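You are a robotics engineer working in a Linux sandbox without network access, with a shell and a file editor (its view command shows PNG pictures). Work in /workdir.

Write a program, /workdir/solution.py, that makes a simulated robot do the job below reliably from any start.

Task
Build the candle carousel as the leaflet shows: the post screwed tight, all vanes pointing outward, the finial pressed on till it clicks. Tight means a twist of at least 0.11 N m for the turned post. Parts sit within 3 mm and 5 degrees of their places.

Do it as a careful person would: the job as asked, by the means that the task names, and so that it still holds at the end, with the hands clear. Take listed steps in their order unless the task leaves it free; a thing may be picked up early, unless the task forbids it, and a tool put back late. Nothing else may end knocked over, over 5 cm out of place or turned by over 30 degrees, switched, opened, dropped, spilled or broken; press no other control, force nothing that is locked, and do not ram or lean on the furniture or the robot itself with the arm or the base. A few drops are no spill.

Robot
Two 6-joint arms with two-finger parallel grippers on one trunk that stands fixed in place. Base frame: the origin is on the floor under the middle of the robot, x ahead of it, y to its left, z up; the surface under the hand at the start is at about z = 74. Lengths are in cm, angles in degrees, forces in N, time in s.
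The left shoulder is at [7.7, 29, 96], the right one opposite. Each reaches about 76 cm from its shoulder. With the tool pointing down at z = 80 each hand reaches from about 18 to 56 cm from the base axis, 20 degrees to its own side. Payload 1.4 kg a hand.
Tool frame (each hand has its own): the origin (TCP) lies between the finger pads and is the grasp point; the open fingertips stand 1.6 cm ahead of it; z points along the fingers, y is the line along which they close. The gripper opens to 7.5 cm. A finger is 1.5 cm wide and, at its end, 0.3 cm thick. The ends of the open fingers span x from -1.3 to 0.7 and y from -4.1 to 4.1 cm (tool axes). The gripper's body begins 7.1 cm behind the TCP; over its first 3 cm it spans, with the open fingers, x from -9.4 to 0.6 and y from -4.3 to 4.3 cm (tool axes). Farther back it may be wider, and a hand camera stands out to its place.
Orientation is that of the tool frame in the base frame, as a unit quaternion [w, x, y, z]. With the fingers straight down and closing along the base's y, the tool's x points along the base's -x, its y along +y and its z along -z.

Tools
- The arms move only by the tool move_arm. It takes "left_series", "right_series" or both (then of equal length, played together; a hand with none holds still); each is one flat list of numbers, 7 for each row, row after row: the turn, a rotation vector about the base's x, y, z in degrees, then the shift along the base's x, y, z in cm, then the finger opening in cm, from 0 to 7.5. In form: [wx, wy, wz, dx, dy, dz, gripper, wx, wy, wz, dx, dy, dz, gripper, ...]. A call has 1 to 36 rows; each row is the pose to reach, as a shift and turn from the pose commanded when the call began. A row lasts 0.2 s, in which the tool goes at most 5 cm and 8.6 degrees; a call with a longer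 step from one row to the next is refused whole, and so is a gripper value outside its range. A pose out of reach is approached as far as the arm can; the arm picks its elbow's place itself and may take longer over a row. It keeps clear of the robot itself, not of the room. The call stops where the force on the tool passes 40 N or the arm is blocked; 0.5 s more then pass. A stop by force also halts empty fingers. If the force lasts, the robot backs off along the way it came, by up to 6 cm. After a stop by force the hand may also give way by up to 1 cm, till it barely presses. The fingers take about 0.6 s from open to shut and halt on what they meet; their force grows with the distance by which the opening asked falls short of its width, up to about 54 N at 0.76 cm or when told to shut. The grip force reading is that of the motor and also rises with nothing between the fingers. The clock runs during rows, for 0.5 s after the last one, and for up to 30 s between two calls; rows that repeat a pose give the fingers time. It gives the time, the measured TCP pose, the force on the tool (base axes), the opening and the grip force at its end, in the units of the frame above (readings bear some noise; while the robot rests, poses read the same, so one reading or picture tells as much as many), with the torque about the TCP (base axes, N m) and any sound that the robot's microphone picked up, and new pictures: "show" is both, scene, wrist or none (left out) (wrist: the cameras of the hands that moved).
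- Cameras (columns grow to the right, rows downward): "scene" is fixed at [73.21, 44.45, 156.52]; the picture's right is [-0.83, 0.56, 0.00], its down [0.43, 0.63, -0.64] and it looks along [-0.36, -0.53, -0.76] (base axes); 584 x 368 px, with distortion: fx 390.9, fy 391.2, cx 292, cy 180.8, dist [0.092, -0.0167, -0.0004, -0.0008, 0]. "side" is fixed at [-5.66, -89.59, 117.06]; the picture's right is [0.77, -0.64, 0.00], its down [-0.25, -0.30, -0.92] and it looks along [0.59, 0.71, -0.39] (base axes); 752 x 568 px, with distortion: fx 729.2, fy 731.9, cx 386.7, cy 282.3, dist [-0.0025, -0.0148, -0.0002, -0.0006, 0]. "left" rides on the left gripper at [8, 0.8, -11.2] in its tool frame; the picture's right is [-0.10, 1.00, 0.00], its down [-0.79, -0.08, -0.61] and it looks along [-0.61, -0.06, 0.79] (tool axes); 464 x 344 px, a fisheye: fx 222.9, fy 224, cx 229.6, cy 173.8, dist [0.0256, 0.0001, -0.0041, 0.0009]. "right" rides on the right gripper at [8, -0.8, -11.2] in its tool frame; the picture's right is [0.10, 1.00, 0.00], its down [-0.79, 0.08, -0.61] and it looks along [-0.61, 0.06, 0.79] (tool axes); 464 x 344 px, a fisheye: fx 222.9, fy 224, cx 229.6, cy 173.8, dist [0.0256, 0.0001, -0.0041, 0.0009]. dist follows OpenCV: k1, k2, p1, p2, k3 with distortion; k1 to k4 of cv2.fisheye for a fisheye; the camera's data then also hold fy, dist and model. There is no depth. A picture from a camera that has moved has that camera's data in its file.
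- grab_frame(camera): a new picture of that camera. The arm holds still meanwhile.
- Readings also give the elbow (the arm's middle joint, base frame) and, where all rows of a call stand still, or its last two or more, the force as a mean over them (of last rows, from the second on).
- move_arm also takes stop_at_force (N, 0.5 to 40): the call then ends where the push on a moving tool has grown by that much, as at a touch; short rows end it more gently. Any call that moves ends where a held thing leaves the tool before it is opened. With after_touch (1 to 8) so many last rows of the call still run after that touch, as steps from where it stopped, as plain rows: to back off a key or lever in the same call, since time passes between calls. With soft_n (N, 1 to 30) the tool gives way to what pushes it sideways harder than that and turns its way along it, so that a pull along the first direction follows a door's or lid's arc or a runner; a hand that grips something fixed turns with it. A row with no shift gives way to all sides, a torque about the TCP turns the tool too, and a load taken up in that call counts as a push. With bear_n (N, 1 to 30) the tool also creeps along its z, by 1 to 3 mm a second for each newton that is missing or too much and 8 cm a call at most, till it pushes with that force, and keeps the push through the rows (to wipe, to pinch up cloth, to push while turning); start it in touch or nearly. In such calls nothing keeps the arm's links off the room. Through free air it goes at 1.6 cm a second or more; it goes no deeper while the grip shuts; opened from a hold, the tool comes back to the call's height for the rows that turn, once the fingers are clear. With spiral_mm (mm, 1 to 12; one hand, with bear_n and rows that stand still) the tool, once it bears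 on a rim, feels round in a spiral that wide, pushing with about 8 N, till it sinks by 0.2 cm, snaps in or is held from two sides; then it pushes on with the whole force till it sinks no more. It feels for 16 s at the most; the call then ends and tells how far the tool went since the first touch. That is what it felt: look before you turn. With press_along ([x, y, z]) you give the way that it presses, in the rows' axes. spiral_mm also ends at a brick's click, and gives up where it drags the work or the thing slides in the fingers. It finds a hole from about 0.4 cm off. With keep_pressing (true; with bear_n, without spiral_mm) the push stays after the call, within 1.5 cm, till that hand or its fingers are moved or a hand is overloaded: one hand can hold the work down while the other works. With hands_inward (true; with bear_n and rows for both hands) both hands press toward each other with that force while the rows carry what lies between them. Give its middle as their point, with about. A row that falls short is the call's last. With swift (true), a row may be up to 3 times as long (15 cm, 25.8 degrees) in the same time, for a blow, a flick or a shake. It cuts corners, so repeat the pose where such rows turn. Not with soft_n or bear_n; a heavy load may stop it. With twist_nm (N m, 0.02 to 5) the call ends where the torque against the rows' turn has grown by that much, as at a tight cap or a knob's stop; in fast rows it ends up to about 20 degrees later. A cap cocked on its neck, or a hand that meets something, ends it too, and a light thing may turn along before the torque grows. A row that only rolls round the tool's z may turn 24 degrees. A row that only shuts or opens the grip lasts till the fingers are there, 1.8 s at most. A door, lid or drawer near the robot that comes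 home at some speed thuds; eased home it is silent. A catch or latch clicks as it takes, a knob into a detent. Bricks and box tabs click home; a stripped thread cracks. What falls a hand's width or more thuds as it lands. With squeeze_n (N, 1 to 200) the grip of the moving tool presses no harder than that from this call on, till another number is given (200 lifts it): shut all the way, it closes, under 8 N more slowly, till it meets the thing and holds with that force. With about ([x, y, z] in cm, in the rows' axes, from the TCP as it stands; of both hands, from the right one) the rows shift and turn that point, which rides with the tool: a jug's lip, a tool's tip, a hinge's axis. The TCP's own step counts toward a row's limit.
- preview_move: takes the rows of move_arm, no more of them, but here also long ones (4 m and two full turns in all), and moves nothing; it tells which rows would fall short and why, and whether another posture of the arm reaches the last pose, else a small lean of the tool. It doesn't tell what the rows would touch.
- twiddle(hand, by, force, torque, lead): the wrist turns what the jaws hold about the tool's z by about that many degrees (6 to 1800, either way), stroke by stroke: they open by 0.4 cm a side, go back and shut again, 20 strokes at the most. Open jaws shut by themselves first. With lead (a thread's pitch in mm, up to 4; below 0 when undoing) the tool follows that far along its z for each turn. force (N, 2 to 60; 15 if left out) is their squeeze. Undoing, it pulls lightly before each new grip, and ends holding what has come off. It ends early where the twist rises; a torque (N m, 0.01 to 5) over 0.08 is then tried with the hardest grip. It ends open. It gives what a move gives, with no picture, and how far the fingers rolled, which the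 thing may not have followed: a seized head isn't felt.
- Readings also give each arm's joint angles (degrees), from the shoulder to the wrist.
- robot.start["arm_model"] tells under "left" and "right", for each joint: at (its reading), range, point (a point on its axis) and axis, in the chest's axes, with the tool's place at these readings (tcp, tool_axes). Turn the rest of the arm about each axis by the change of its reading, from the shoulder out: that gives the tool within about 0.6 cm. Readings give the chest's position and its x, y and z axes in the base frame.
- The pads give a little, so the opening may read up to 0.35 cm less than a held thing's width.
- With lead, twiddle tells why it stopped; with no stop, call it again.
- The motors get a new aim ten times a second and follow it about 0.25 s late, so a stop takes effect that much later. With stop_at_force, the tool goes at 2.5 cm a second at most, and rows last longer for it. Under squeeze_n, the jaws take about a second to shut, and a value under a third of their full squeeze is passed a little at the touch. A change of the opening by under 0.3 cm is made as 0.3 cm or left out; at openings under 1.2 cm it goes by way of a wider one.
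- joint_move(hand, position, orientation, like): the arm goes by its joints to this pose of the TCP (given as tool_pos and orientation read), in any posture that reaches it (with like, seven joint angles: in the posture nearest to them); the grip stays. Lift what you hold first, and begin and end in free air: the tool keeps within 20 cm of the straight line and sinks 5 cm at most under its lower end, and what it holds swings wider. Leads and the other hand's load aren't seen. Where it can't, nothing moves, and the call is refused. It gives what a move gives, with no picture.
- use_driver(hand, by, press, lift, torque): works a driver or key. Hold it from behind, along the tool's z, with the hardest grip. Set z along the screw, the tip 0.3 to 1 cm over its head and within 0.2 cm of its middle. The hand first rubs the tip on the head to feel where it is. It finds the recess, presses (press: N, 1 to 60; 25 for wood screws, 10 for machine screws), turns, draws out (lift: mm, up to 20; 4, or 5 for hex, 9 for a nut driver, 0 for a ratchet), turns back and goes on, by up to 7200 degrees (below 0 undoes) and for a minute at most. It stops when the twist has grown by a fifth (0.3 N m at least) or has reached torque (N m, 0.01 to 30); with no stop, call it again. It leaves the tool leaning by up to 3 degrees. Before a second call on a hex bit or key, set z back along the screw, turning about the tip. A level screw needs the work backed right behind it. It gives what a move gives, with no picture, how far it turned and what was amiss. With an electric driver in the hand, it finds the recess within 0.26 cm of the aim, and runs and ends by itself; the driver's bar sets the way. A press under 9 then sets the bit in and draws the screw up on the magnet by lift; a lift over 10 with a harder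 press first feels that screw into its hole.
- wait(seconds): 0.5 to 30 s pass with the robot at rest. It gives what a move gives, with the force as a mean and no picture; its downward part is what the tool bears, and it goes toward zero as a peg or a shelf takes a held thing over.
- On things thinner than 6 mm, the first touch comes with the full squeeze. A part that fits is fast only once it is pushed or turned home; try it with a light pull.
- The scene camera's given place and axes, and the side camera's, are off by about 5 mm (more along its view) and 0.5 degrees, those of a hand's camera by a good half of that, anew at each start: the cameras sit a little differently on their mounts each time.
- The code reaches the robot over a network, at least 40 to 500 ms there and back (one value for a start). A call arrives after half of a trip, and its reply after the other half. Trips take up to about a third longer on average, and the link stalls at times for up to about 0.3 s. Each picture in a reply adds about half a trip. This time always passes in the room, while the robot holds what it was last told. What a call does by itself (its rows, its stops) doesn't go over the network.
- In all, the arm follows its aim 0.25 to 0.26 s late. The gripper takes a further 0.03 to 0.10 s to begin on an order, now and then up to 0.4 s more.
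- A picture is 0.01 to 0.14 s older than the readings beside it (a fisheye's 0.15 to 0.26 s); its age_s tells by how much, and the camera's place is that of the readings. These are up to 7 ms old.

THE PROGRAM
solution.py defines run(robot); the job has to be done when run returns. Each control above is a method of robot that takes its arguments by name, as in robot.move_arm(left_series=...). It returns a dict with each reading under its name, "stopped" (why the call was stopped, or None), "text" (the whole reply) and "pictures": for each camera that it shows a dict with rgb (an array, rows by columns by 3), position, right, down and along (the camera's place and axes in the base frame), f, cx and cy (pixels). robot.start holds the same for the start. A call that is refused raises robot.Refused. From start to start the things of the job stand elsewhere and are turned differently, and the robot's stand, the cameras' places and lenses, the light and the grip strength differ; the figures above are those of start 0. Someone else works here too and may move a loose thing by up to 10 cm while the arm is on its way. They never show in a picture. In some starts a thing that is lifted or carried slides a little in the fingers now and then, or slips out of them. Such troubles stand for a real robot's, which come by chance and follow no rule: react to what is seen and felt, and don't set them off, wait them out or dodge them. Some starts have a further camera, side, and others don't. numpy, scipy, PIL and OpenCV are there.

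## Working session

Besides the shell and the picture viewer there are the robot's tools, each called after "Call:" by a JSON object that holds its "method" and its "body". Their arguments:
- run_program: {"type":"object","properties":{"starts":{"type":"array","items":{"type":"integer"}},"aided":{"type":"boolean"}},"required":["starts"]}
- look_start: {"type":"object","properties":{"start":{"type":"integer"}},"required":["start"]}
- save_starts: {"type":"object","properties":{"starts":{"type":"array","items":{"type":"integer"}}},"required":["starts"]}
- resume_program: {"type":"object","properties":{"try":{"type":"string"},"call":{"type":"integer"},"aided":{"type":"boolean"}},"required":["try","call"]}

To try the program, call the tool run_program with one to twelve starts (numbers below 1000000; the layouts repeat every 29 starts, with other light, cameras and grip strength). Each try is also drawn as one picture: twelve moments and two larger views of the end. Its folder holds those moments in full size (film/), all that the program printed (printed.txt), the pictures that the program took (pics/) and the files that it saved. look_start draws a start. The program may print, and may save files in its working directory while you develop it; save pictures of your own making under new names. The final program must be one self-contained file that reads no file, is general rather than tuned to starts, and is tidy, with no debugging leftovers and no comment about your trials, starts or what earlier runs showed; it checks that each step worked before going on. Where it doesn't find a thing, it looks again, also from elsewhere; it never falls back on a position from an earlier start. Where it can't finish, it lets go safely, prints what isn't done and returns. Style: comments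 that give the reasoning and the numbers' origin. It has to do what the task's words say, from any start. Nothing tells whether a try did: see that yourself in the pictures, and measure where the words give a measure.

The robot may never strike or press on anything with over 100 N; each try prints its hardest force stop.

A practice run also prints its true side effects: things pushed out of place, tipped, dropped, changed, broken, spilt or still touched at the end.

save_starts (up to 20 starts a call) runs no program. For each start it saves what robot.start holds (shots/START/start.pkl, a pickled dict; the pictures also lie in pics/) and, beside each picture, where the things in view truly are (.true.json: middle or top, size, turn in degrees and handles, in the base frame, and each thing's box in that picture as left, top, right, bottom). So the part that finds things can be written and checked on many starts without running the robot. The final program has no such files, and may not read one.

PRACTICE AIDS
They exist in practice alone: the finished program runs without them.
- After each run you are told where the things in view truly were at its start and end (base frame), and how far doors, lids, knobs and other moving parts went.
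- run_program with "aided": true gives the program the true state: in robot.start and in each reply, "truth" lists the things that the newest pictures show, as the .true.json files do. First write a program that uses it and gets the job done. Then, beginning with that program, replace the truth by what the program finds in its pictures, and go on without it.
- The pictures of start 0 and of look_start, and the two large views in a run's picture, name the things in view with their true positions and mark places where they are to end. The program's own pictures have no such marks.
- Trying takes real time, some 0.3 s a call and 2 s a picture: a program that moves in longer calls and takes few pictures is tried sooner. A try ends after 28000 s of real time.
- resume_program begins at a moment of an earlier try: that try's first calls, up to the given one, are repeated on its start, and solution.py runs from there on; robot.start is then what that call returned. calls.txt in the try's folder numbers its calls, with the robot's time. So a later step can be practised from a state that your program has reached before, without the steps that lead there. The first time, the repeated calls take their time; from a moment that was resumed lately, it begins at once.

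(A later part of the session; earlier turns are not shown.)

```bash
cd /workdir && cat src/75_grasps.py src/80_hands.py
```

```text
# ---------------------------------------------------------------------------------------------
# Ways to hold each part: tool poses in the part's frame.
# ---------------------------------------------------------------------------------------------

FINGERTIP = FINGER[0][0]
ROUND = turn(Z, np.arange(0, 360, 15))


class Grasps:
    """For each grasp: the tool's pose, the width between the pads, how much wider the fingers open
    for it, what speaks against it, and whether the part can be fitted in it or only moved."""

    def __init__(self, rows, squeeze, turns=ROUND):
        self.poses, self.width, self.slack, self.cost, self.fits = (np.array(column) for column in zip(*rows))
        self.squeeze, self.turns = squeeze, turns
        self.opening = self.width + self.slack

    def opening_for(self, which, slew):
        """Askew, the part is wider, and the fingers' own width of some 2 cm adds to that."""
        slew, blade = np.radians(abs(slew)), self.width[which] < 0.3
        return np.minimum((self.opening[which] + 2.4 * blade * (slew > 0)) / np.cos(slew) + 2 * np.tan(slew), 7.5)


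def slewed(tools, degrees):
    """Tool poses turned about the pads: so that they close level, and then about the upright."""
    if not degrees:
        return tools
    pads, closing = shift(*np.moveaxis((tools @ shift(z=1))[..., :3, 3], -1, 0)), tools[..., :3, 1]
    level = unit(np.cross(UP, closing)) * (90 - angle(closing, UP))[..., None]
    level = motion(np.c_[level.reshape(-1, 3), 0 * level.reshape(-1, 3)]).reshape(tools.shape)
    return pads @ turn(Z, degrees) @ level @ inverse(pads) @ tools


def pinch(point, closing, approach, past):
    """The tool's pose with its fingertips so far past a point."""
    return frame(np.cross(closing, approach), approach, np.array(point, float)) @ shift(z=past - FINGERTIP)


def on_axis(pitch, past, height=0.0, floor=None):
    """A grasp of something round, leaning from its axis; with a floor, just above that."""
    T = pinch(height * UP, np.eye(3)[Y], turn(Y, pitch)[:3, :3] @ -UP, past)
    if floor is None:
        return T
    tips = moved(T, FINGER_POINTS[:, :3])
    return shift(z=floor - tips[np.abs(tips[:, 0]) < 4.2, 2].min()) @ T


def grasps_of(kind, rows, squeeze, turns=ROUND):
    """The rows, less those in which the hand would run into another piece of the same part."""
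    solids = SHAPES[kind].solids
    return Grasps([row for row in rows if solids.clearance(carried(row[0], hand_spheres(row[1] + 0.3))) > -0.4], squeeze, turns)


def lying(pitch, height, radius):
    """A grasp of something thin, as deep as the bench allows when it lies on that."""
    pitch_cos, pitch_sin = np.abs(turn(Y, pitch)[0, ::2][:2])
    return on_axis(pitch, min((radius - 0.2 - 0.7 * pitch_cos) / pitch_sin, 0.3), height)


def vane_grasps():
    """Its block is held by either pair of sides. Lying, it offers only the pair across the blade's
    root, where the fingertips must stop at the blade. To move it, its ends or its blade will do,
    and close by a rack its peg, the top of its block or the edge of its blade."""
    rows, shape = [], SHAPES["vane"]
    face = box((0,), np.linspace(-0.55, 0.55, 8), np.linspace(0.05, 1.67, 12))
    block, blade = Solids.around(shape.clouds[0]), Solids.around(shape.clouds[2])
    wheel = Solids.join([SHAPES["hub"].solids] + [shape.solids.at(T) for T in HUB_HOLES[1:]]).at(inverse(HUB_HOLES[0]))

    def fits(T, opening):       # whether it could go in as the last one, between five others
        return wheel.clearance(carried(T @ shift(z=[0, -1, -2]), hand_spheres(opening))).min() > 0.1

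    for sign in (1, -1):
        closing = sign * np.eye(3)
        for pitch in range(-45, 46, 15):
            T = pinch((-0.1, 0, 1.05), closing[Y], turn(Y, pitch)[:3, :3] @ -UP, 0.45)
            if blade.clearance(carried(T, hand_spheres(1.2))) > 0:
                rows.append((T, 1.18, 1.2, 0.002 * abs(pitch), fits(T, 2.4)))
            if abs(pitch) < 45:
                rows.append((shift(z=0.45) @ T, 1.18, 1.2, 2.0, False))
        for lean in range(-100, 101, 20):
            T = pinch((0, 0, -1.0), closing[X], turn(X, lean)[:3, :3] @ UP, 0.3)
            if block.clearance(carried(T, hand_spheres(0.94))) > 0.1:
                rows.append((T, 0.94, 1.4, 2.0, False))
        for edge, lean in product((1, -1), (-40, -15, 15, 40)):
            T = BLADE @ pinch((6.4, 1.4 * edge, 0), closing[Z], -edge * turn(Z, lean)[:3, 1], 0.25)
            rows.append((T, 0.2, 1.4, 2.5, False))
        for lean in range(10, 81, 10):
            tries = []
            for across, past in zip(*grid(np.arange(-0.6, 0.7, 0.1), np.arange(-0.9, 0.5, 0.05))):
                T = pinch((0, 0, 0.83), closing[X], turn(X, lean)[:3, :3] @ -UP, past) @ shift(x=across)
                x, _, z = moved(inverse(T), face).T
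                covered = (z < FINGERTIP) & (x < FINGER_FRONT) & (x > -0.7 - 0.85 * (FINGERTIP - z))
                if hand_solids(2.0).clearance(carried(inverse(T), spheres(BLADE_ROOT))) > 0.1:
                    tries.append((covered.mean(), T))
            covered, T = max(tries, key=lambda pair: pair[0])
            rows.append((T, 1.38, 1.1, 1.5 - 3 * covered, fits(T, 2.5)))
        for lean in range(0, 360, 15):
            T = pinch((0, 0, 0.15), closing[Z], turn(Z, lean)[:3, :3] @ np.eye(3)[Y], 0.25)
            rows.append((T, 3.15, 1.6, 0.6, False))
        for lean in range(0, 360, 20):
            T = BLADE @ pinch((5.2, 0, 0), closing[Z], turn(Z, lean)[:3, :3] @ np.eye(3)[Y], 0.3)
            if np.cos(np.radians(lean + 90)) < 0.8:
                rows.append((T, 0.2, 1.4, 1.2, False))
    return grasps_of("vane", rows, 30, np.eye(4)[None])


BLADE_ROOT = moved(BLADE, box((1.05, 1.2), np.linspace(-0.75, 0.75, 9), (-0.1, 0.1)))
PITCHES = (0, 12, -12, 24, -24, 34, -34, 43, -43, 50, -50, 56, -56)
STEEP = tuple(sign * pitch for pitch in range(30, 151, 10) for sign in (1, -1))
FLAT = tuple(sign * pitch for pitch in (40, 46, 52, 128, 134, 140) for sign in (1, -1))     # to reach far
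GRASPS = {
    "base": grasps_of("base", [(on_axis(p, 0.5, floor=BASE_TOP + 0.15), 0.46, 1.8, abs(p) / 60, True) for p in PITCHES], 200),
    # An overturned hub offers only its rim.
    "hub": grasps_of("hub", [(on_axis(p, 0.9, floor=HUB_TOP + 0.25), 2.38, 1.8, abs(p) / 90, True) for p in PITCHES]
                  + [(pinch((3.2, 0, HUB_TOP / 2), sign * UP, turn(Z, 180 + lean)[:3, 0], 0.6), HUB_TOP, 1.6, 2.0, False)
                     for lean in (0, 30, -30, 55, -55) for sign in (1, -1)], 60),
    # Upright, the hand's camera judges the height worst, so the fingers keep farthest from the dish.
    "socket": grasps_of("socket", [(on_axis(p, 0.9, floor=1.9 - (p / 95) ** 2), 1.78, 1.6, abs(p) / 90, True) for p in PITCHES]
                     + [(on_axis(p, 0.5, 2.5), 1.78, 1.6, 1.5, abs(p) < 75) for p in STEEP if 55 < abs(p) < 95]
                     + [(on_axis(p, 0.25, 2.85), 1.8, 1.6, 1.8, False) for p in (49, -49, 52, -52, 55, -55)]
                     + [(on_axis(p, 0.5, 1.25), 3.4, 1.7, 2.5, False) for p in STEEP if abs(p) > 45], 35),
    "taper": grasps_of("taper", [(on_axis(p, 1.3, 4.4), 1.36, 1.6, abs(p) / 90, True) for p in PITCHES]
                    + [(lying(p, 4.0, 0.68), 1.36, 1.6, 1.5, abs(p) < 75) for p in STEEP], 25),
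    # The post is screwed on from above, with the palm just clear of its pin.
    "post": grasps_of("post", [(on_axis(0, FINGERTIP, 11.5), 2.6, 1.6, 0, True)]
                   + [(on_axis(p, 0.8, h), 2.62, 1.8, abs(h - 7) / 8, False) for p in STEEP for h in (6, 8, 10)]
                   + [(on_axis(p, 0.6, 0.8), 4.18, 1.6, 1.6, False) for p in FLAT]
                   + [(on_axis(p, 0.3, 12.8), 2.1, 1.6, 1.6, False) for p in FLAT], 200),
    "finial": grasps_of("finial", [(on_axis(p, 0.6, 1.2), 2.24, 1.6, abs(p) / 90, abs(p) < 85) for p in (0, 15, -15) + STEEP], 200),
    "vane": vane_grasps(),
}
# The hub is spun by the pin on its top, lightly, so that the pads slip before the carousel lifts.
PIN_GRASPS = Grasps([(on_axis(p, 0.5, floor=HUB_BOSS + 0.33), 0.76, 2.0, abs(p) / 90, False) for p in PITCHES], 10)


# ---------------------------------------------------------------------------------------------
# Handling: choosing grasps, picking parts up and putting them down.
# ---------------------------------------------------------------------------------------------

BACK_OFF, LIFT = 3.5, 3.0       # cm from which a hand comes to a part, and a part to its place
ABSENT = 0.33                   # a thing that is there shows 0.6 to 0.9 of its edges; chance gives 0.2
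EMPTY = 0.07                    # the fingers' gap with nothing between; a vane's blade reads 0.13
ANYWHERE = ()                   # in place of the poses in which to put a part down
HOP = 2.5                       # what speaks against putting a part down on the way (see rate)


def below(share, limit):
    return share is not None and share < limit


class Lost(Failed):
    """A part is not where it was thought to be."""

    def __init__(self, part):
        super().__init__(f"the {part.kind} is not where it was")
        self.part = part


class Blocked(Failed):
    """No hand can get at a part."""

    def __init__(self, part):
        super().__init__(f"no way was found to take the {part.kind}")
        self.part = part


class Hands(Survey):
    site = None     # where the carousel is built

    # ----- planning -----

    def wheel(self):
        """The vanes in the hub. Plans for the next one leave them out, as they can be spun aside."""
        return [t for t in self.parts if t.kind == "vane" and t.host]

    def wheel_to_come(self, part):
        """The space that the vanes will fill by the time that this part is wanted."""
        clouds = [drum(11.8, 17.2, 19.8) + self.site] * (part.kind in ("vane", "finial"))
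        return Solids.around(*clouds)

    def rate(self, arm, poses, grasps, which, scene, rise=LIFT, slew=0):
        """What speaks against holding a part at each of its poses (..., 4, 4) in each of the grasps:
        joints near their ends and little room. Infinite where the hand can't get there and away."""
        tools = slewed(poses[..., None, :, :] @ grasps.poses[which], slew)
        shape, tools = tools.shape[:-2], tools.reshape(-1, 4, 4)
        opening = np.broadcast_to(grasps.opening_for(which, slew), shape).ravel()
        cost, k = np.zeros(len(tools)), np.arange(len(tools))
        for up, back, least, weight in ((0, 0, 0.08, 0.1), (0, BACK_OFF, 0.4, 0.2), (rise, 0, 0.2, 0.2),
                                        (rise / 2, 0, 0.08, 0.05), (0, BACK_OFF / 2, 0.08, 0.05)):
            joints = arm.solve(shift(z=up) @ tools[k] @ shift(z=-back))
            spare = spare_range(joints)
            k, joints, spare = k[spare > 0], joints[spare > 0], spare[spare > 0]
            room = self.room(arm, joints, scene, opening[k]) if len(k) else spare
            cost[k] += 0.9 / (spare + 2) + weight / np.maximum(room, least)
            k = k[room > least]
        # A hand that leans over to the other's side is in the way of that one's camera.
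        out, across = np.full(len(tools), np.inf), -arm.side * (tools[:, 1, :3] @ [-4.4, 0, -12])
        out[k] = (cost + 0.04 * np.maximum(across + 3, 0))[k]
        return out.reshape(shape)

    def free_spots(self, part, scene, spacing):
        """Points on the bench top, and how much room there is round each. The edges are given a wide
        berth: what is nudged over one is gone for good."""
        points = self.bench_points(spacing, 0.0)
        local = moved(inverse(self.bench.pose), points)
        return points, np.min([scene.clearance(spheres(points + UP)[:, None], 12), local[:, 0] - 1.5,
                               BENCH_HALF_WIDTH - 4 - np.abs(local[:, 1]),
                               norm(points - self.site) - (12 if part.kind != "base" else -np.inf)], 0)

    def rests(self, part, scene):
        """Poses in which the part could be put down, each in all the turns that look the same."""
        ways = [] if part.kind == "vane" else [ROUND]
        if part.kind in LIES:
            flips = turn(Z, [0] if part.kind == "vane" else [0, 180])
            ways += [yaw @ LIES[part.kind] @ flips for yaw in turn(Z, np.arange(0, 360, 20) + self.random.uniform(0, 20))]
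        elif part.tilt > 45:
            ways += [yaw @ tipped @ ROUND for yaw in ROUND[::3] for tipped in TIPPED.get(part.kind, ())]
        points, free = self.free_spots(part, scene, 1.5)
        nearest, out = KDTree(points[:, :2]), []
        for way in ways:
            middle = moved(way[0], part.shape.middle[None])[0] * (1, 1, 0)
            off, k = nearest.query(points[:, None, :2] + (moved(way[0], part.shape.marks[:16]) - middle)[:, :2])
            slack = (free[k] - off).min(1) - 1.2
            for arm in self.arms:       # with room round it, and about 39 cm out, where the hand is most nimble
                worth = np.minimum(slack, 3) - np.abs(norm(points[:, :2] - (6, 30 * arm.side)) - 39) / 4
                worth = np.where(slack > 0, worth + self.random.uniform(0, part.tries, len(points)), -np.inf)
                for _ in range(5 if way is ROUND else 3):
                    if worth.max() > -6:
                        spot = points[np.argmax(worth)]
                        out.append(shift(*(spot - middle)) @ way)
                        worth[norm(points - spot) < 8] = -np.inf
        if not out:
            raise Failed(f"there is no free spot for the {part.kind}")
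        return out

    def neighbours(self, part, without=()):
        """The other loose parts. They are known less well than the racks, and a touch would move them."""
        return Solids.join(t.solids() for t in self.parts if t is not part and t not in without and not t.host)

    def picks(self, part, slew=0, without=(), more=()):
        """What speaks against each arm's taking the part, in each of its turns, in each grasp."""
        grasps, scene = GRASPS[part.kind], Solids.join([self.obstacles(but=[part] * (not slew) + list(without)), *more])
        poses, every = part.pose @ grasps.turns, slice(None)
        hands = carried(slewed(poses[:, None] @ grasps.poses, slew), hand_spheres(grasps.opening_for(every, slew)))
        crowding = 1.5 * (1 - self.neighbours(part, without).clearance(hands, 1))
        return grasps.cost + crowding + [self.rate(arm, poses, grasps, every, scene, LIFT, slew) for arm in self.arms]

    def choose(self, part, seats, rise, clear_site=False):
        """How to go on with a loose part: how to take it (see pick), and where to put it down first
        (None if it can go straight to a seat)."""
        grasps, scene = GRASPS[part.kind], self.obstacles(but=[part])
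        every, fitting = np.arange(len(grasps.cost)), np.flatnonzero(grasps.fits)
        if part.kind not in ("vane", "base", "hub") and part.tilt > 3:     # so that the pads can close level
            part.pose, part.anchor = frame(-UP, part.pose[:3, 2], part.pose[:3, 3]), None
        if part.anchor is None:     # far things are often seen a little too low
            part.pose = shift(z=max(-self.bench.height_of(part), 0)) @ part.pose
        picks = self.picks(part)
        finish = np.full((2, len(every)), np.inf)
        at_seat = self.obstacles(but=[part] + self.wheel()) if part.kind == "vane" else scene
        finish[:, fitting] = [self.rate(arm, seats, grasps, fitting, at_seat, rise).min(0) for arm in self.arms]
        onward, spot = finish + (np.inf if clear_site else 0), np.full(finish.shape, -1)
        if (picks.min(1) + onward).min() > (HOP + 3 if part.kind != "base" else 99):
            rests = self.rests(part, scene)
            first = np.cumsum([0] + [len(r) for r in rests[:-1]])
            crowded = Solids.join([scene, self.neighbours(part).grown(0.7)]
                                  + [self.wheel_to_come(part)] * (clear_site or bool(self.wheel())))
            at = np.array([np.minimum.reduceat(self.rate(arm, np.concatenate(rests), grasps, every, crowded), first)
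                           for arm in self.arms])
            later = finish if np.isfinite(finish).any() else np.where(grasps.fits, 0, np.inf)[None]
            for _ in range(3):      # the least still to come from each rest, over up to three more picks
                rest_cost = (at + grasps.cost + later[:, None]).min((0, 2)) + HOP
                via = at + rest_cost[:, None]
                later = np.minimum(later, via.min(1))
            spot = np.where(via.min(1) < onward, via.argmin(1), -1)
            onward = np.minimum(onward, via.min(1))
        # A far part that lies crosswise is taken askew, which only does for moving it.
        askew = ((0,), (15, -15), (30, -30), (45, -45))[:1 if part.tilt < 20 or part.kind == "base" else 4]
        # If no grasp leads anywhere, even with its neighbours moved, it is let fall in the open.
        for anyhow, slews in product((False, True)[:1 + (part.tries > 0 and part.kind != "base")], askew):
            if slews[0]:
                onward, spot = via.min(1), via.argmin(1)
            total = np.array([self.picks(part, slew) if slew else picks for slew in slews]) + (0 if anyhow else onward[:, None])
            total += self.random.uniform(0, 1.5 * part.tries, total.shape)      # after a failure, try another way
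            if np.isfinite(total.min()):
                s, a, k, g = np.unravel_index(np.argmin(total), total.shape)
                rest = ANYWHERE if anyhow else None if spot[a, g] < 0 else rests[spot[a, g]]
                return (self.arms[a], g, grasps.turns[k], slews[s]), rest
        raise Blocked(part)

    # ----- looking closely -----

    def match(self, views, doubts, reaches, guesses=()):
        """Fit the things in doubts, and the cameras, to the views. Returns for each thing how well the
        pictures bear it out, or None if they show too little of it."""
        marks = [t for t in self.things() if t not in doubts and (t.in_hand is None or any(v.arm.held is t for v in views))
                 and min(norm(t.middle - v.pose[:3, 3]) for v in views) < 30 + t.shape.size]

        def state():
            return [(v, "slip", v.slip) for v in views] + [(t, name, getattr(t, name)) for t in self.parts
                                                           for name in ("pose", "seat", "in_hand", "anchor")]

        def fitted(start, doubts, reaches):
            for entry in start:
                setattr(*entry)
            adjust(views, doubts, self.things(), reaches, marks)
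            scene = Solids.join(t.solids() for t in self.things())
            shares = {t: support(views, t, scene) for t in doubts}
            worth = sum(share * min(count, 60) for share, count in shares.values())
            return worth, {t: share if count > 12 else None for t, (share, count) in shares.items()}, state()

        before = state()
        worth, shares, after = fitted(before, doubts, reaches)
        worst = min(doubts, key=lambda t: 1 if shares[t] is None else shares[t])
        if below(shares[worst], 0.55):      # it may have spun, slid or been nudged beyond the fit's reach
            fitted(before, doubts, ())
            loose = {**doubts, worst: worst.doubt}
            best = max((fitted(before + change, loose, (9, 6, 3, 2)) for change in worst.other_guesses() + list(guesses)),
                       key=lambda result: result[0], default=(0,))
            trace("guessed", worst.kind, round(shares[worst], 2), round(worth), round(best[0]))
            if best[0] > worth + 5:
                worth, shares, after = best
        fitted(after, doubts, ())
        return shares

    def look(self, arms, doubts, reaches=(7, 5, 3, 2), guesses=()):
        """Take a picture with each of these hands, match it, and correct the hand's place by it."""
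        self.views = [self.snap(arm) for arm in arms]
        shares = self.match(self.views, doubts, reaches, guesses)
        for view in self.views:
            view.arm.fix = motion(numbers(view.pose @ inverse(view.model) @ view.fix))     # kept a true rotation
        return shares

    def expect(self, arms, doubts, reaches=(7, 5, 3, 2), guesses=()):
        """Look, and raise Lost for a thing that plainly isn't there."""
        before = {t: (t.pose, t.seat) for t in doubts}
        shares = self.look(arms, doubts, reaches, guesses)
        trace("look", " ".join(f"{t.kind} {shares[t] and round(shares[t], 2)} {np.round(t.pose[:3, 3] - before[t][0][:3, 3], 2)}" for t in doubts))
        for t, share in shares.items():
            if below(share, ABSENT):
                shot(self, t, 6)
                t.pose, t.seat = before[t]
                carry_along(self.parts)
                raise Lost(t)
        return shares

    # ----- picking and placing -----

    def set_grip(self, arm, opening, **options):
        arm.grip = float(np.clip(opening, 0, 7.5))
        for _ in range(2):
            with suppress(Stopped):     # as when the pads slip off an edge; the opening will tell
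                return self.send(arm, np.array([arm.aim] * 3), **options)

    def shut(self, arm, squeeze):
        """Under a set squeeze the jaws take a second, which is two such calls."""
        for _ in range(2):
            self.set_grip(arm, 0, squeeze_n=squeeze)

    def reach(self, arm, T, opening=None, but=()):
        """Bring the tool to a pose by a free way, with the other arm out of it."""
        arm.fix = np.eye(4)
        if opening is not None:
            arm.grip = arm.gap = opening
        goal = arm.solve(T)
        if spare_range(goal) < -3:
            raise Failed(f"the {arm.name} arm can't reach that far")
        other = self.other(arm)
        if other.held is None and other.solids().clearance(arm.spheres(goal), 9) < 8:
            self.rest(other)
        if not self.travel(arm, goal, but):
            self.rest(other)
            if not self.travel(arm, goal, but):
                raise Failed(f"the {arm.name} arm has no free way")

    def retreat(self, arm, way):
        """Shift the tool by this, or by as much of it as the arm's range allows."""
        for share in (1, 0.75, 0.5, 0.25):
            if spare_range(arm.solve(shift(*share * way) @ arm.pose)) > -4:
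                return self.glide(arm, shift(*share * way) @ arm.pose)

    def close_on(self, arm, tool, squeeze, width):
        """Shut the fingers at this tool pose. Tells whether they hold something of that width; the
        pads give by up to 0.35 cm under the hardest grip."""
        self.glide(arm, tool, 0.3)
        self.trim(arm, tool, FINGERTIP * UP, (2, 2, 2, 0.13, 0.13, 0.11), 3)
        self.shut(arm, squeeze)
        trace("closed", arm.gap, numbers(inverse(tool) @ arm.pose))
        return arm.gap > EMPTY and (-0.4 if squeeze > 100 else -0.25) < arm.gap - width < 0.25

    def pick(self, part, arm, grasp, twist, slew):
        grasps = GRASPS[part.kind]
        hold, opening = twist @ grasps.poses[grasp], grasps.opening_for(grasp, slew)
        planned = slewed(part.pose @ hold, slew)

        def tool():
            """It follows the part as that is seen better, but not so far that the plan no longer holds."""
            T = slewed(part.pose @ hold, slew)
            joints = arm.solve(T[None])
            if (spare_range(joints)[0] < -5 or norm(numbers(inverse(planned) @ T)[:3]) > 20
                    or self.room(arm, joints, self.obstacles(but=[part]), opening)[0] < -0.35):
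                raise Failed(f"the {part.kind} lies otherwise than it seemed")
            return T

        trace("pick", part.kind, arm.name, grasp, slew, np.round(part.middle, 1), round(angle((part.pose @ hold)[:3, 2], -UP)))
        self.reach(arm, planned @ shift(z=-BACK_OFF), opening)
        self.expect([arm], {part: part.doubt / 2})
        self.glide(arm, tool() @ shift(z=-1.2))
        with suppress(Lost):        # in the hand's shade too little of it may show; the fingers will tell
            self.expect([arm], {part: part.doubt / 4}, (4, 3, 2))
        if not self.close_on(arm, tool(), grasps.squeeze, grasps.width[grasp]):
            self.let_go(arm, max(opening, arm.gap + 1.5))
            raise Lost(part)
        # The pads square the part up and centre it; in their plane it stays where it lay.
        slid = numbers(inverse(arm.pose) @ slewed(part.pose @ hold, slew)) * (0, 1, 0, 1, 0, 1)
        arm.held, arm.grasp, arm.grasp_spoilt = part, grasp, False
        part.in_hand = part.anchor = motion(slid) @ inverse(hold)
        askew = [inverse(slewed(arm.pose, left)) @ arm.pose @ part.in_hand for left in np.linspace(0, slew, 1 + abs(slew) // 8)[1:]]
        self.retreat(arm, LIFT * UP)
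        self.expect([arm], {part: CARRIED}, guesses=[[(part, "in_hand", T), (part, "anchor", T)] for T in askew])

    def let_go(self, arm, opening):
        """Open and draw back along the fingers."""
        if arm.held is not None:
            arm.held.in_hand = arm.held.anchor = None
            arm.held = None
        self.set_grip(arm, opening)
        self.retreat(arm, -BACK_OFF * arm.pose[:3, 2])

    def best_of(self, arm, poses, rise):
        """That one of the held part's possible poses which suits the arm best, as it now holds it."""
        part, grasps = arm.held, GRASPS[arm.held.kind]
        as_held = Grasps([(inverse(part.in_hand), grasps.width[arm.grasp], grasps.slack[arm.grasp], 0, True)], 0)
        scene = self.obstacles(but=[part])
        cost = self.rate(arm, poses, as_held, [0], scene, rise)[:, 0]
        if not np.isfinite(cost.min()):     # it sits a little otherwise than planned
            joints = arm.solve(poses @ as_held.poses[0])
            cost = np.where(spare_range(joints) > -3, 0, np.inf)
            cost[cost == 0] = -self.room(arm, joints[cost == 0], scene, as_held.opening[0])
            if cost.min() > 0.15:
                raise Failed(f"the {part.kind} can't be brought to its place as it is held")
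        return int(np.argmin(cost))

    def landing(self, arm, poses):
        """The best of these poses on the bench, and how far over it the part must be let go for the
        fingers to keep clear."""
        for drop in (0, 0.35):
            with suppress(Failed):
                return poses[self.best_of(arm, shift(z=drop) @ poses, LIFT)], drop
        return poses[self.best_of(arm, shift(z=0.8) @ poses, LIFT)], 0.8

    def anywhere(self, arm):
        """Poses to get rid of the held part: as it would lie or stand, or else as it is held, to topple as it will."""
        part, scene = arm.held, self.obstacles(but=[arm.held])
        with suppress(Failed):
            poses = np.concatenate(self.rests(part, scene))
            self.landing(arm, poses)
            return poses
        lowest = min(moved(part.pose, part.shape.points)[:, 2].min(), carried(arm.pose, hand_spheres(arm.gap))[:, 2].min())
        spots, free = self.free_spots(part, scene, 4.0)
        spots = spots[free > min(part.shape.size + 4, free.max() - 1)]
        return (shift(*spots.T)[:, None] @ ROUND @ shift(*-part.middle[:2], -lowest) @ part.pose).reshape(-1, 4, 4)

    def put_down(self, arm, poses=ANYWHERE):
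        part = arm.held
        if poses is ANYWHERE:
            arm.grasp_spoilt, poses = True, self.anywhere(arm)
        pose, drop = self.landing(arm, poses)
        trace("put", part.kind, np.round(pose[:3, 3], 1), round(angle(pose[:3, 2], UP)), drop)
        self.reach(arm, shift(z=LIFT) @ pose @ inverse(part.in_hand))
        try:
            self.expect([arm], {part: CARRIED})
        except Lost:
            if not arm.grasp_spoilt:
                raise
            drop = 0.8      # however it sits between the fingers, it has to be got rid of
        self.glide(arm, shift(z=drop + 0.7) @ pose @ inverse(part.in_hand))
        self.glide(arm, shift(z=drop - 0.25) @ pose @ inverse(part.in_hand), 0.25, learn=False)
        trace("down", numbers(inverse(pose) @ part.pose))
        self.glide(arm, arm.pose, learn=False)      # or the hand would plunge as it opens
        yaw = numbers(part.pose @ inverse(pose))[2]
        part.pose = shift(*(part.pose - pose)[:2, 3]) @ shift(*pose[:3, 3]) @ turn(Z, yaw) @ shift(*-pose[:3, 3]) @ pose
        self.let_go(arm, max(GRASPS[part.kind].opening[arm.grasp], arm.gap + 1.1))
        self.expect([arm], {part: STANDING * (1 if part.tilt < 1 else (30, 30, 1, 1, 1, 5))}, (12, 7, 4, 2))

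    def move_aside(self, part, seats):
        """Put a part down at a free spot, from which it is easy to take it to one of the seats."""
        self.current = part
        take, rest = self.choose(part, seats, LIFT, clear_site=True)
        self.pick(part, *take)
        self.put_down(take[0], rest)

    def fetch(self, part, seats, rise, make_ready=None):
        """Get the part into a hand in a grasp that can take it to one of the seats. Returns the arm.
        make_ready(arm, grasp) is called while both hands are still free."""
        for arm in self.arms:
            if arm.held is part:
                return arm
            if arm.held is not None:
                self.put_down(arm)
        for _ in range(5):
            take, rest = self.choose(part, seats, rise)
            if rest is None and make_ready:
                make_ready(*take[:2])
            self.pick(part, *take)
            if rest is None:
                return take[0]
            self.put_down(take[0], rest)
        raise Failed(f"the {part.kind} could not be turned the right way")
```

```bash
cd /workdir && cat src/85_fit.py src/87_turn.py
```

```text
# ---------------------------------------------------------------------------------------------
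# Fitting: one hand brings a part over its seat while both cameras watch the gap.
# ---------------------------------------------------------------------------------------------

THREAD = 0.38   # how far over the base the post stands when its thread begins
# How far over its seat each part first meets its hole or pin.
ENTRY = {"post": STUD_TOP - BASE_TOP - THREAD, "socket": DISH, "taper": CUP_TOP - CUP_FLOOR, "hub": POST_TIP - POST_SHOULDER,
         "vane": PEG, "finial": HUB_PIN - HUB_BOSS}
SLANT = 10      # degrees at which a socket's peg still goes in by a centimetre
DRAG = 0.45     # cm that a slanted peg is drawn past its hole's middle, as the soft arm trails
HOVER = 1.3     # cm over that at which it arrives, more than the arm can be off


def tip_of(part):
    """The point of a part that meets its seat first."""
    return -PEG * UP * (part.kind == "vane")


class Fitter(Hands):
    def watch(self, arm, point, tools):
        """Put the other hand's camera where it best sees round a point and the held part, clear of this
        arm at these tool poses. A hand's own camera can't tell how far along its view the part sits."""
        other, part = self.other(arm), arm.held
        points = np.vstack([point + circle(0.9, 0.1, 8), point + circle(0.9, 0.6, 8, 0.5),
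                            moved(part.pose, spread(part.shape.halo, 10))])
        swept = [arm.solids(joints, 4.5) for joints in arm.solve(tools) if np.isfinite(joints).all()]
        scene = Solids.join([t.solids() for t in self.things()] + [arm.solids(margin=0)])
        # The part can slide and swing between the pads, which shows best in a look along their closing line.
        known = 0.2 * tells_of(points - (arm.pose @ arm.camera)[:3, 3]) + 4 * np.outer(arm.pose[:3, 1], arm.pose[:3, 1])
        other.fix = np.eye(4)
        if not self.viewpoint(other, points, known, (12, 30), scene, swept):
            raise Failed(f"the {other.name} camera found no place to watch from")
        trace("watch", (other.pose @ other.camera)[:3, 3] - point)

    def doubts_down(self, thing):
        """The doubts about a thing, all that it is fitted to, and a hub's vanes. The base seldom stirs."""
        return {t: t.doubt / (4 if t.kind == "base" else 1) for t in thing.line() + self.wheel() * (thing.kind == "hub")}

    def measure(self, part, host, seat, doubt=GAUGED):
        """Look with both cameras; returns where the part's tip is from its place in the seat."""
        self.expect(self.arms, {part: doubt, **self.doubts_down(host)}, (6, 4, 3, 2, 2))
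        off = moved(inverse(host.pose @ seat) @ part.pose, tip_of(part)[None])[0] - tip_of(part)
        trace("off", off, numbers(inverse(host.pose @ seat) @ part.pose)[:3], "grip", numbers(part.in_hand @ inverse(part.anchor)))
        shot(self, part, 3 if part.kind != "hub" else 5, moved(part.pose, tip_of(part)[None])[0])
        return off

    @staticmethod
    def over(part, host, seat, height, lean=np.zeros(3), along=0.0):
        """The tool's pose with the part so high over its seat, leaning one way (a level vector, in
        degrees) and shifted that way by so much."""
        place = host.pose @ seat
        foot, tilt = shift(*place[:3, 3]), motion(np.r_[np.cross(UP, lean), 0, 0, 0])
        return shift(*(height * UP + along * unit(lean))) @ foot @ tilt @ inverse(foot) @ place @ inverse(part.in_hand)

    def line_up(self, arm, host, seat, tool, within):
        """Bring the held part's tip to within so many cm of where tool() would have it."""
        part = arm.held
        self.glide(arm, tool(), 0.3)
        for attempt in range(4):
            tip = moved(part.in_hand, tip_of(part)[None])
            self.trim(arm, tool(), tip[0], (1, 1, 1.5, 0.7 * within, 0.7 * within, 0.15), 3)
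            self.measure(part, host, seat)
            off = moved(part.pose, tip_of(part)[None])[0] - moved(tool(), moved(part.in_hand, tip_of(part)[None]))[0]
            if norm(off[:2]) < within + 0.025 * attempt and abs(off[2]) < 0.25:
                return

    def lean_for(self, arm, host, seat):
        """The way in which the arm can best slant the held part over its hole; none if it can't."""
        part, leans = arm.held, circle(SLANT * (arm.held.kind == "socket"), 0, 12)
        joints = arm.solve(np.array([self.over(part, host, seat, ENTRY[part.kind] - 0.3, lean, DRAG) for lean in leans]))
        ease = np.minimum(spare_range(joints) / 8, 1.5)
        if (ease > 0).any():
            ease[ease > 0] *= self.room(arm, joints[ease > 0], self.obstacles(but=[part])).clip(0, 1.5)
        return leans[np.argmax(ease)] * (ease.max() > 0.02)

    def enter(self, arm, host, seat):
        """Start the held part in its seat and lower it all the way; if it doesn't go, try again.

        The hand lands up to 0.1 cm off, more than a socket's peg has to spare in its hole. So that
        comes down slanted and a little short, which traps its low edge in the hole; drawn on under a
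        light push, it is led home by the rim. The other parts have room enough to go straight in."""
        part, entry = arm.held, ENTRY[arm.held.kind]
        tool, lean = partial(self.over, part, host, seat), self.lean_for(arm, host, seat)
        self.reach(arm, tool(entry + HOVER))
        self.watch(arm, moved(host.pose @ seat, tip_of(part)[None] + entry * UP)[0],
                   np.array([tool(0), tool(0) @ shift(z=-BACK_OFF), tool(entry, lean, DRAG)]))
        for _ in range(4 if lean.any() else 7):
            # Up here the part's outline stands clear of the seat's, so this is where the grip is gauged.
            self.measure(part, host, seat, part.doubt)
            part.anchor = part.in_hand
            if lean.any():
                self.line_up(arm, host, seat, partial(tool, entry + 0.5, lean, -0.35), 0.16)
                for pose in (tool(entry - 0.1, lean, -0.35), tool(entry - 0.3, lean, DRAG), tool(entry - 0.5)):
                    self.glide(arm, pose, 0.15, learn=False, push=2)
            else:
                self.line_up(arm, host, seat, partial(tool, entry + 0.35), 0.06)
                self.glide(arm, tool(entry - 0.5), 0.15, learn=False)
            off = self.measure(part, host, seat)
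            trace("dip", part.kind, lean.any(), off[2] < entry - 0.22 and norm(off[:2]) < 0.3 * max(entry - off[2], 1) ** 2)
            if off[2] < entry - 0.22 and norm(off[:2]) < 0.3 * max(entry - off[2], 1) ** 2 and self.sink(arm, host, seat, 3):
                return
            self.glide(arm, tool(entry + HOVER), 0.3)
        raise Failed(f"the {part.kind} did not find its hole")

    def sink(self, arm, host, seat, push):
        """Lower the entered part into its seat and push on it. Tells whether it got down."""
        part = arm.held
        if not arm.strain.any():
            self.glide(arm, host.pose @ seat @ inverse(part.in_hand), 0.15, learn=False)
        deepest = min((inverse(host.pose @ seat) @ part.pose)[2, 3], 0)
        with suppress(Stopped):     # the aim for a hard push may be out of reach
            self.glide(arm, host.pose @ seat @ shift(z=deepest) @ inverse(part.in_hand), 0.05, learn=False, push=push)
            trace("sink", push, numbers(inverse(host.pose @ seat) @ part.pose), self.robot.log[-1][3][arm.name + "_ft_force"], said(self.robot.log[-1][3]))
        return (inverse(host.pose @ seat) @ part.pose)[2, 3] < 0.4

    def leave(self, arm, host, seat):
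        """Let go of the part in its seat, and see that it stays there."""
        part = arm.held
        self.glide(arm, arm.pose, learn=False)      # or the hand would plunge as it opens
        self.let_go(arm, GRASPS[part.kind].opening[arm.grasp])
        if part.kind == "hub":
            seat = frame((inverse(host.pose) @ part.pose)[:3, 0], UP, seat[:3, 3])
        part.host = host
        part.seat = part.anchor = seat = seat @ DROOP if part.kind == "vane" else seat
        carry_along(self.parts)
        self.expect(self.arms, {**self.doubts_down(host), part: part.doubt * (1, 1, 1, 1, 1, 4)}, (14, 9, 6, 4, 2))
        off = inverse(seat) @ part.seat
        trace("left", numbers(off)); shot(self, part, 3 if part.kind not in ("hub", "vane") else 5)
        if part.kind == "hub":
            part.anchor = None
        if off[2, 3] > 0.3 or norm(off[:2, 3]) > 0.5:       # it can't be too deep, whatever the pictures say
            part.host = part.seat = part.anchor = None
            raise Failed(f"the {part.kind} doesn't sit in its place")

    # ----- turning things about the carousel's axis -----

    def free_holes(self, host):
        """The holes of the base or hub, in its frame, that hold no socket or vane yet."""
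        holes = BASE_HOLES if host.kind == "base" else HUB_HOLES
        taken = [t.seat[:2, 3] for t in self.parts if t.host is host and t.kind in ("socket", "vane")]
        return holes[cdist(holes[:, :2, 3], taken + [(0, 0)]).min(1) > 1.5]

    def spin(self, hub, steps):
        """Turn the hub by so many steps of 15 degrees, or as far toward that as one stroke goes."""
        axis, way, scene = frame(hub.pose[:3, 0], UP, hub.pose[:3, 3]), np.sign(steps), self.obstacles()
        cost = np.array([self.rate(arm, axis @ ROUND, PIN_GRASPS, slice(None), scene, 1.0) for arm in self.arms])
        worst, count = cost + PIN_GRASPS.cost, 0
        while count < abs(steps) and np.isfinite(np.maximum(worst, np.roll(cost, -way * (count + 1), 1))).any():
            count += 1
            worst = np.maximum(worst, np.roll(cost, -way * count, 1))
        if not count:
            raise Failed("no hand can spin the hub")
        a, k, g = np.unravel_index(np.argmin(worst), worst.shape)
        arm, hold = self.arms[a], ROUND[k] @ PIN_GRASPS.poses[g]
        trace("spin", arm.name, steps, count, g)

        def tool(degrees=0.0):
            return frame(axis[:3, 0], UP, hub.pose[:3, 3]) @ turn(Z, degrees) @ hold

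        self.reach(arm, tool() @ shift(z=-BACK_OFF), PIN_GRASPS.opening[g])
        self.expect([arm], self.doubts_down(hub))
        if not self.close_on(arm, tool(), PIN_GRASPS.squeeze, PIN_GRASPS.width[g]):
            raise Failed("the fingers missed the hub's pin")
        self.follow(arm, arm.solve(tool(way * np.arange(5, 15 * count + 1, 5.0))), learn=False)
        hub.seat = hub.seat @ turn(Z, 15 * way * count)
        carry_along(self.parts)
        self.let_go(arm, arm.gap + 1.2)
        self.expect([arm], self.doubts_down(hub), (12, 7, 4, 2))

    def spin_for(self, arm, grasp):
        """Spin the hub, if need be, so that this arm can fill a hole in this grasp, and more after it."""
        hub, steps = self.the("hub"), np.arange(-12, 12)
        for _ in range(3):
            seats = hub.pose @ turn(Z, 15 * steps)[:, None] @ self.free_holes(hub)
            cost = self.rate(arm, seats, GRASPS["vane"], [grasp], self.obstacles(but=self.wheel()), PEG + HOVER)[..., 0]
            if cost[steps == 0].min() <= cost.min() + 0.45:
                return
            self.spin(hub, steps[np.argmin(cost.min(1) + 0.02 * np.abs(steps) - 0.15 * (cost < cost.min() + 0.4).sum(1))])

    def screw(self, post):
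        """Screw the post down in strokes, pushing on it so that the base keeps still on the mat.

        The wrist's reading of the twist is its own friction while the thread runs. Once it has risen
        by twice the task's 0.11 N m, the post is tight; soon after that the pads or the base slip,
        which saves the thread."""
        base, hold, yaws = post.host, GRASPS["post"].poses[0], np.arange(360, -361, -6.0)

        def tools(degrees):
            return shift(*post.pose[:3, 3]) @ turn(Z, degrees) @ hold

        strokes = []
        for arm in self.arms:
            joints = arm.solve(tools(yaws))
            free = spare_range(joints) > 0
            free[free] = self.room(arm, joints[free], self.obstacles(but=[post]), 4.6) > 1
            runs = ndimage.label(free)[0]
            strokes.append(yaws[free & (runs == np.argmax(np.bincount(runs, free)))][:45])
        arm, stroke = max(zip(self.arms, strokes), key=lambda pair: len(pair[1]))
        if len(stroke) < 8:
            raise Failed("no hand can turn the post")
        trace("screw", arm.name, stroke[0], stroke[-1])
        self.reach(arm, tools(stroke[0]) @ shift(z=-1.5), 4.6)
        idle, risen = 0.2, 0
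        for _ in range(int(9 * 360 / (stroke[0] - stroke[-1])) + 1):    # the thread takes some 4 turns
            self.expect([arm], {post: np.array([0.5, 0.5, 1e-3, 0.03, 0.03, 0.1]), base: STANDING / 2})
            self.glide(arm, tools(stroke[0]))
            self.trim(arm, tools(stroke[0]), within=(2, 2, 3, 0.15, 0.15, 0.2), tries=1)
            self.shut(arm, 30)
            if abs(arm.gap - GRASPS["post"].width[0]) > 0.4:
                raise Lost(post)
            for part in np.array_split(stroke[1:], (len(stroke) + 6) // 8):
                try:
                    twist = self.follow(arm, arm.solve(tools(part)), learn=False, push=8, twist_nm=0.7)[arm.name + "_moment"][2]
                except Stopped as stop:
                    trace("screw stop", stop)
                    if "twist" not in str(stop) and "torque" not in str(stop):
                        raise
                    twist, risen = 0.7, 3
                idle = min(idle, max(twist, 0.08))
                risen += (twist > idle + 0.13) + 2 * (twist > idle + 0.22)
                trace("  turn", part[-1], twist, round(post.seat[2, 3], 2))
                if risen > 2:
                    self.glide(arm, arm.pose, learn=False)
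                    return self.let_go(arm, 4.6)
            self.glide(arm, arm.pose, learn=False)
            self.set_grip(arm, 4.6)
            self.follow(arm, arm.solve(tools(stroke[::-1])))
        raise Failed("the post doesn't get tight")

    def press(self, finial):
        """Press the finial home from above, where the wrist bears no moment. Push fits take up to 25 N."""
        grasps, upright = GRASPS["finial"], np.arange(5)
        poses = frame(finial.pose[:3, 0], UP, finial.pose[:3, 3]) @ ROUND
        cost = np.array([self.rate(arm, poses, grasps, upright, self.obstacles(but=[finial]), 1.0) for arm in self.arms])
        cost += 3 * grasps.cost[upright] + self.random.uniform(0, finial.tries, cost.shape)
        if not np.isfinite(cost.min()):
            raise Failed("no hand can press on the finial")
        a, k, g = np.unravel_index(np.argmin(cost), cost.shape)
        arm, hold = self.arms[a], shift(*-finial.pose[:3, 3]) @ poses[k] @ grasps.poses[g]
        self.reach(arm, shift(*finial.pose[:3, 3]) @ hold @ shift(z=-BACK_OFF), grasps.opening[g])
        self.expect([arm], self.doubts_down(finial))
        if not self.close_on(arm, shift(*finial.pose[:3, 3]) @ hold, grasps.squeeze, grasps.width[g]):
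            raise Failed("the fingers missed the finial")
        tool = arm.pose
        for push in (14, 21, 28, 35):
            if not self.clicked and not arm.adrift:
                with suppress(Stopped):
                    self.glide(arm, shift(z=-0.2) @ tool, 0.05, learn=False, push=push)
                    trace("press", push, self.robot.log[-1][3][arm.name + "_ft_force"], numbers(inverse(tool) @ arm.pose), said(self.robot.log[-1][3]))
        self.glide(arm, arm.pose, learn=False)
        self.let_go(arm, grasps.opening[g])
        if not self.clicked:
            raise Failed("the finial did not click")
```

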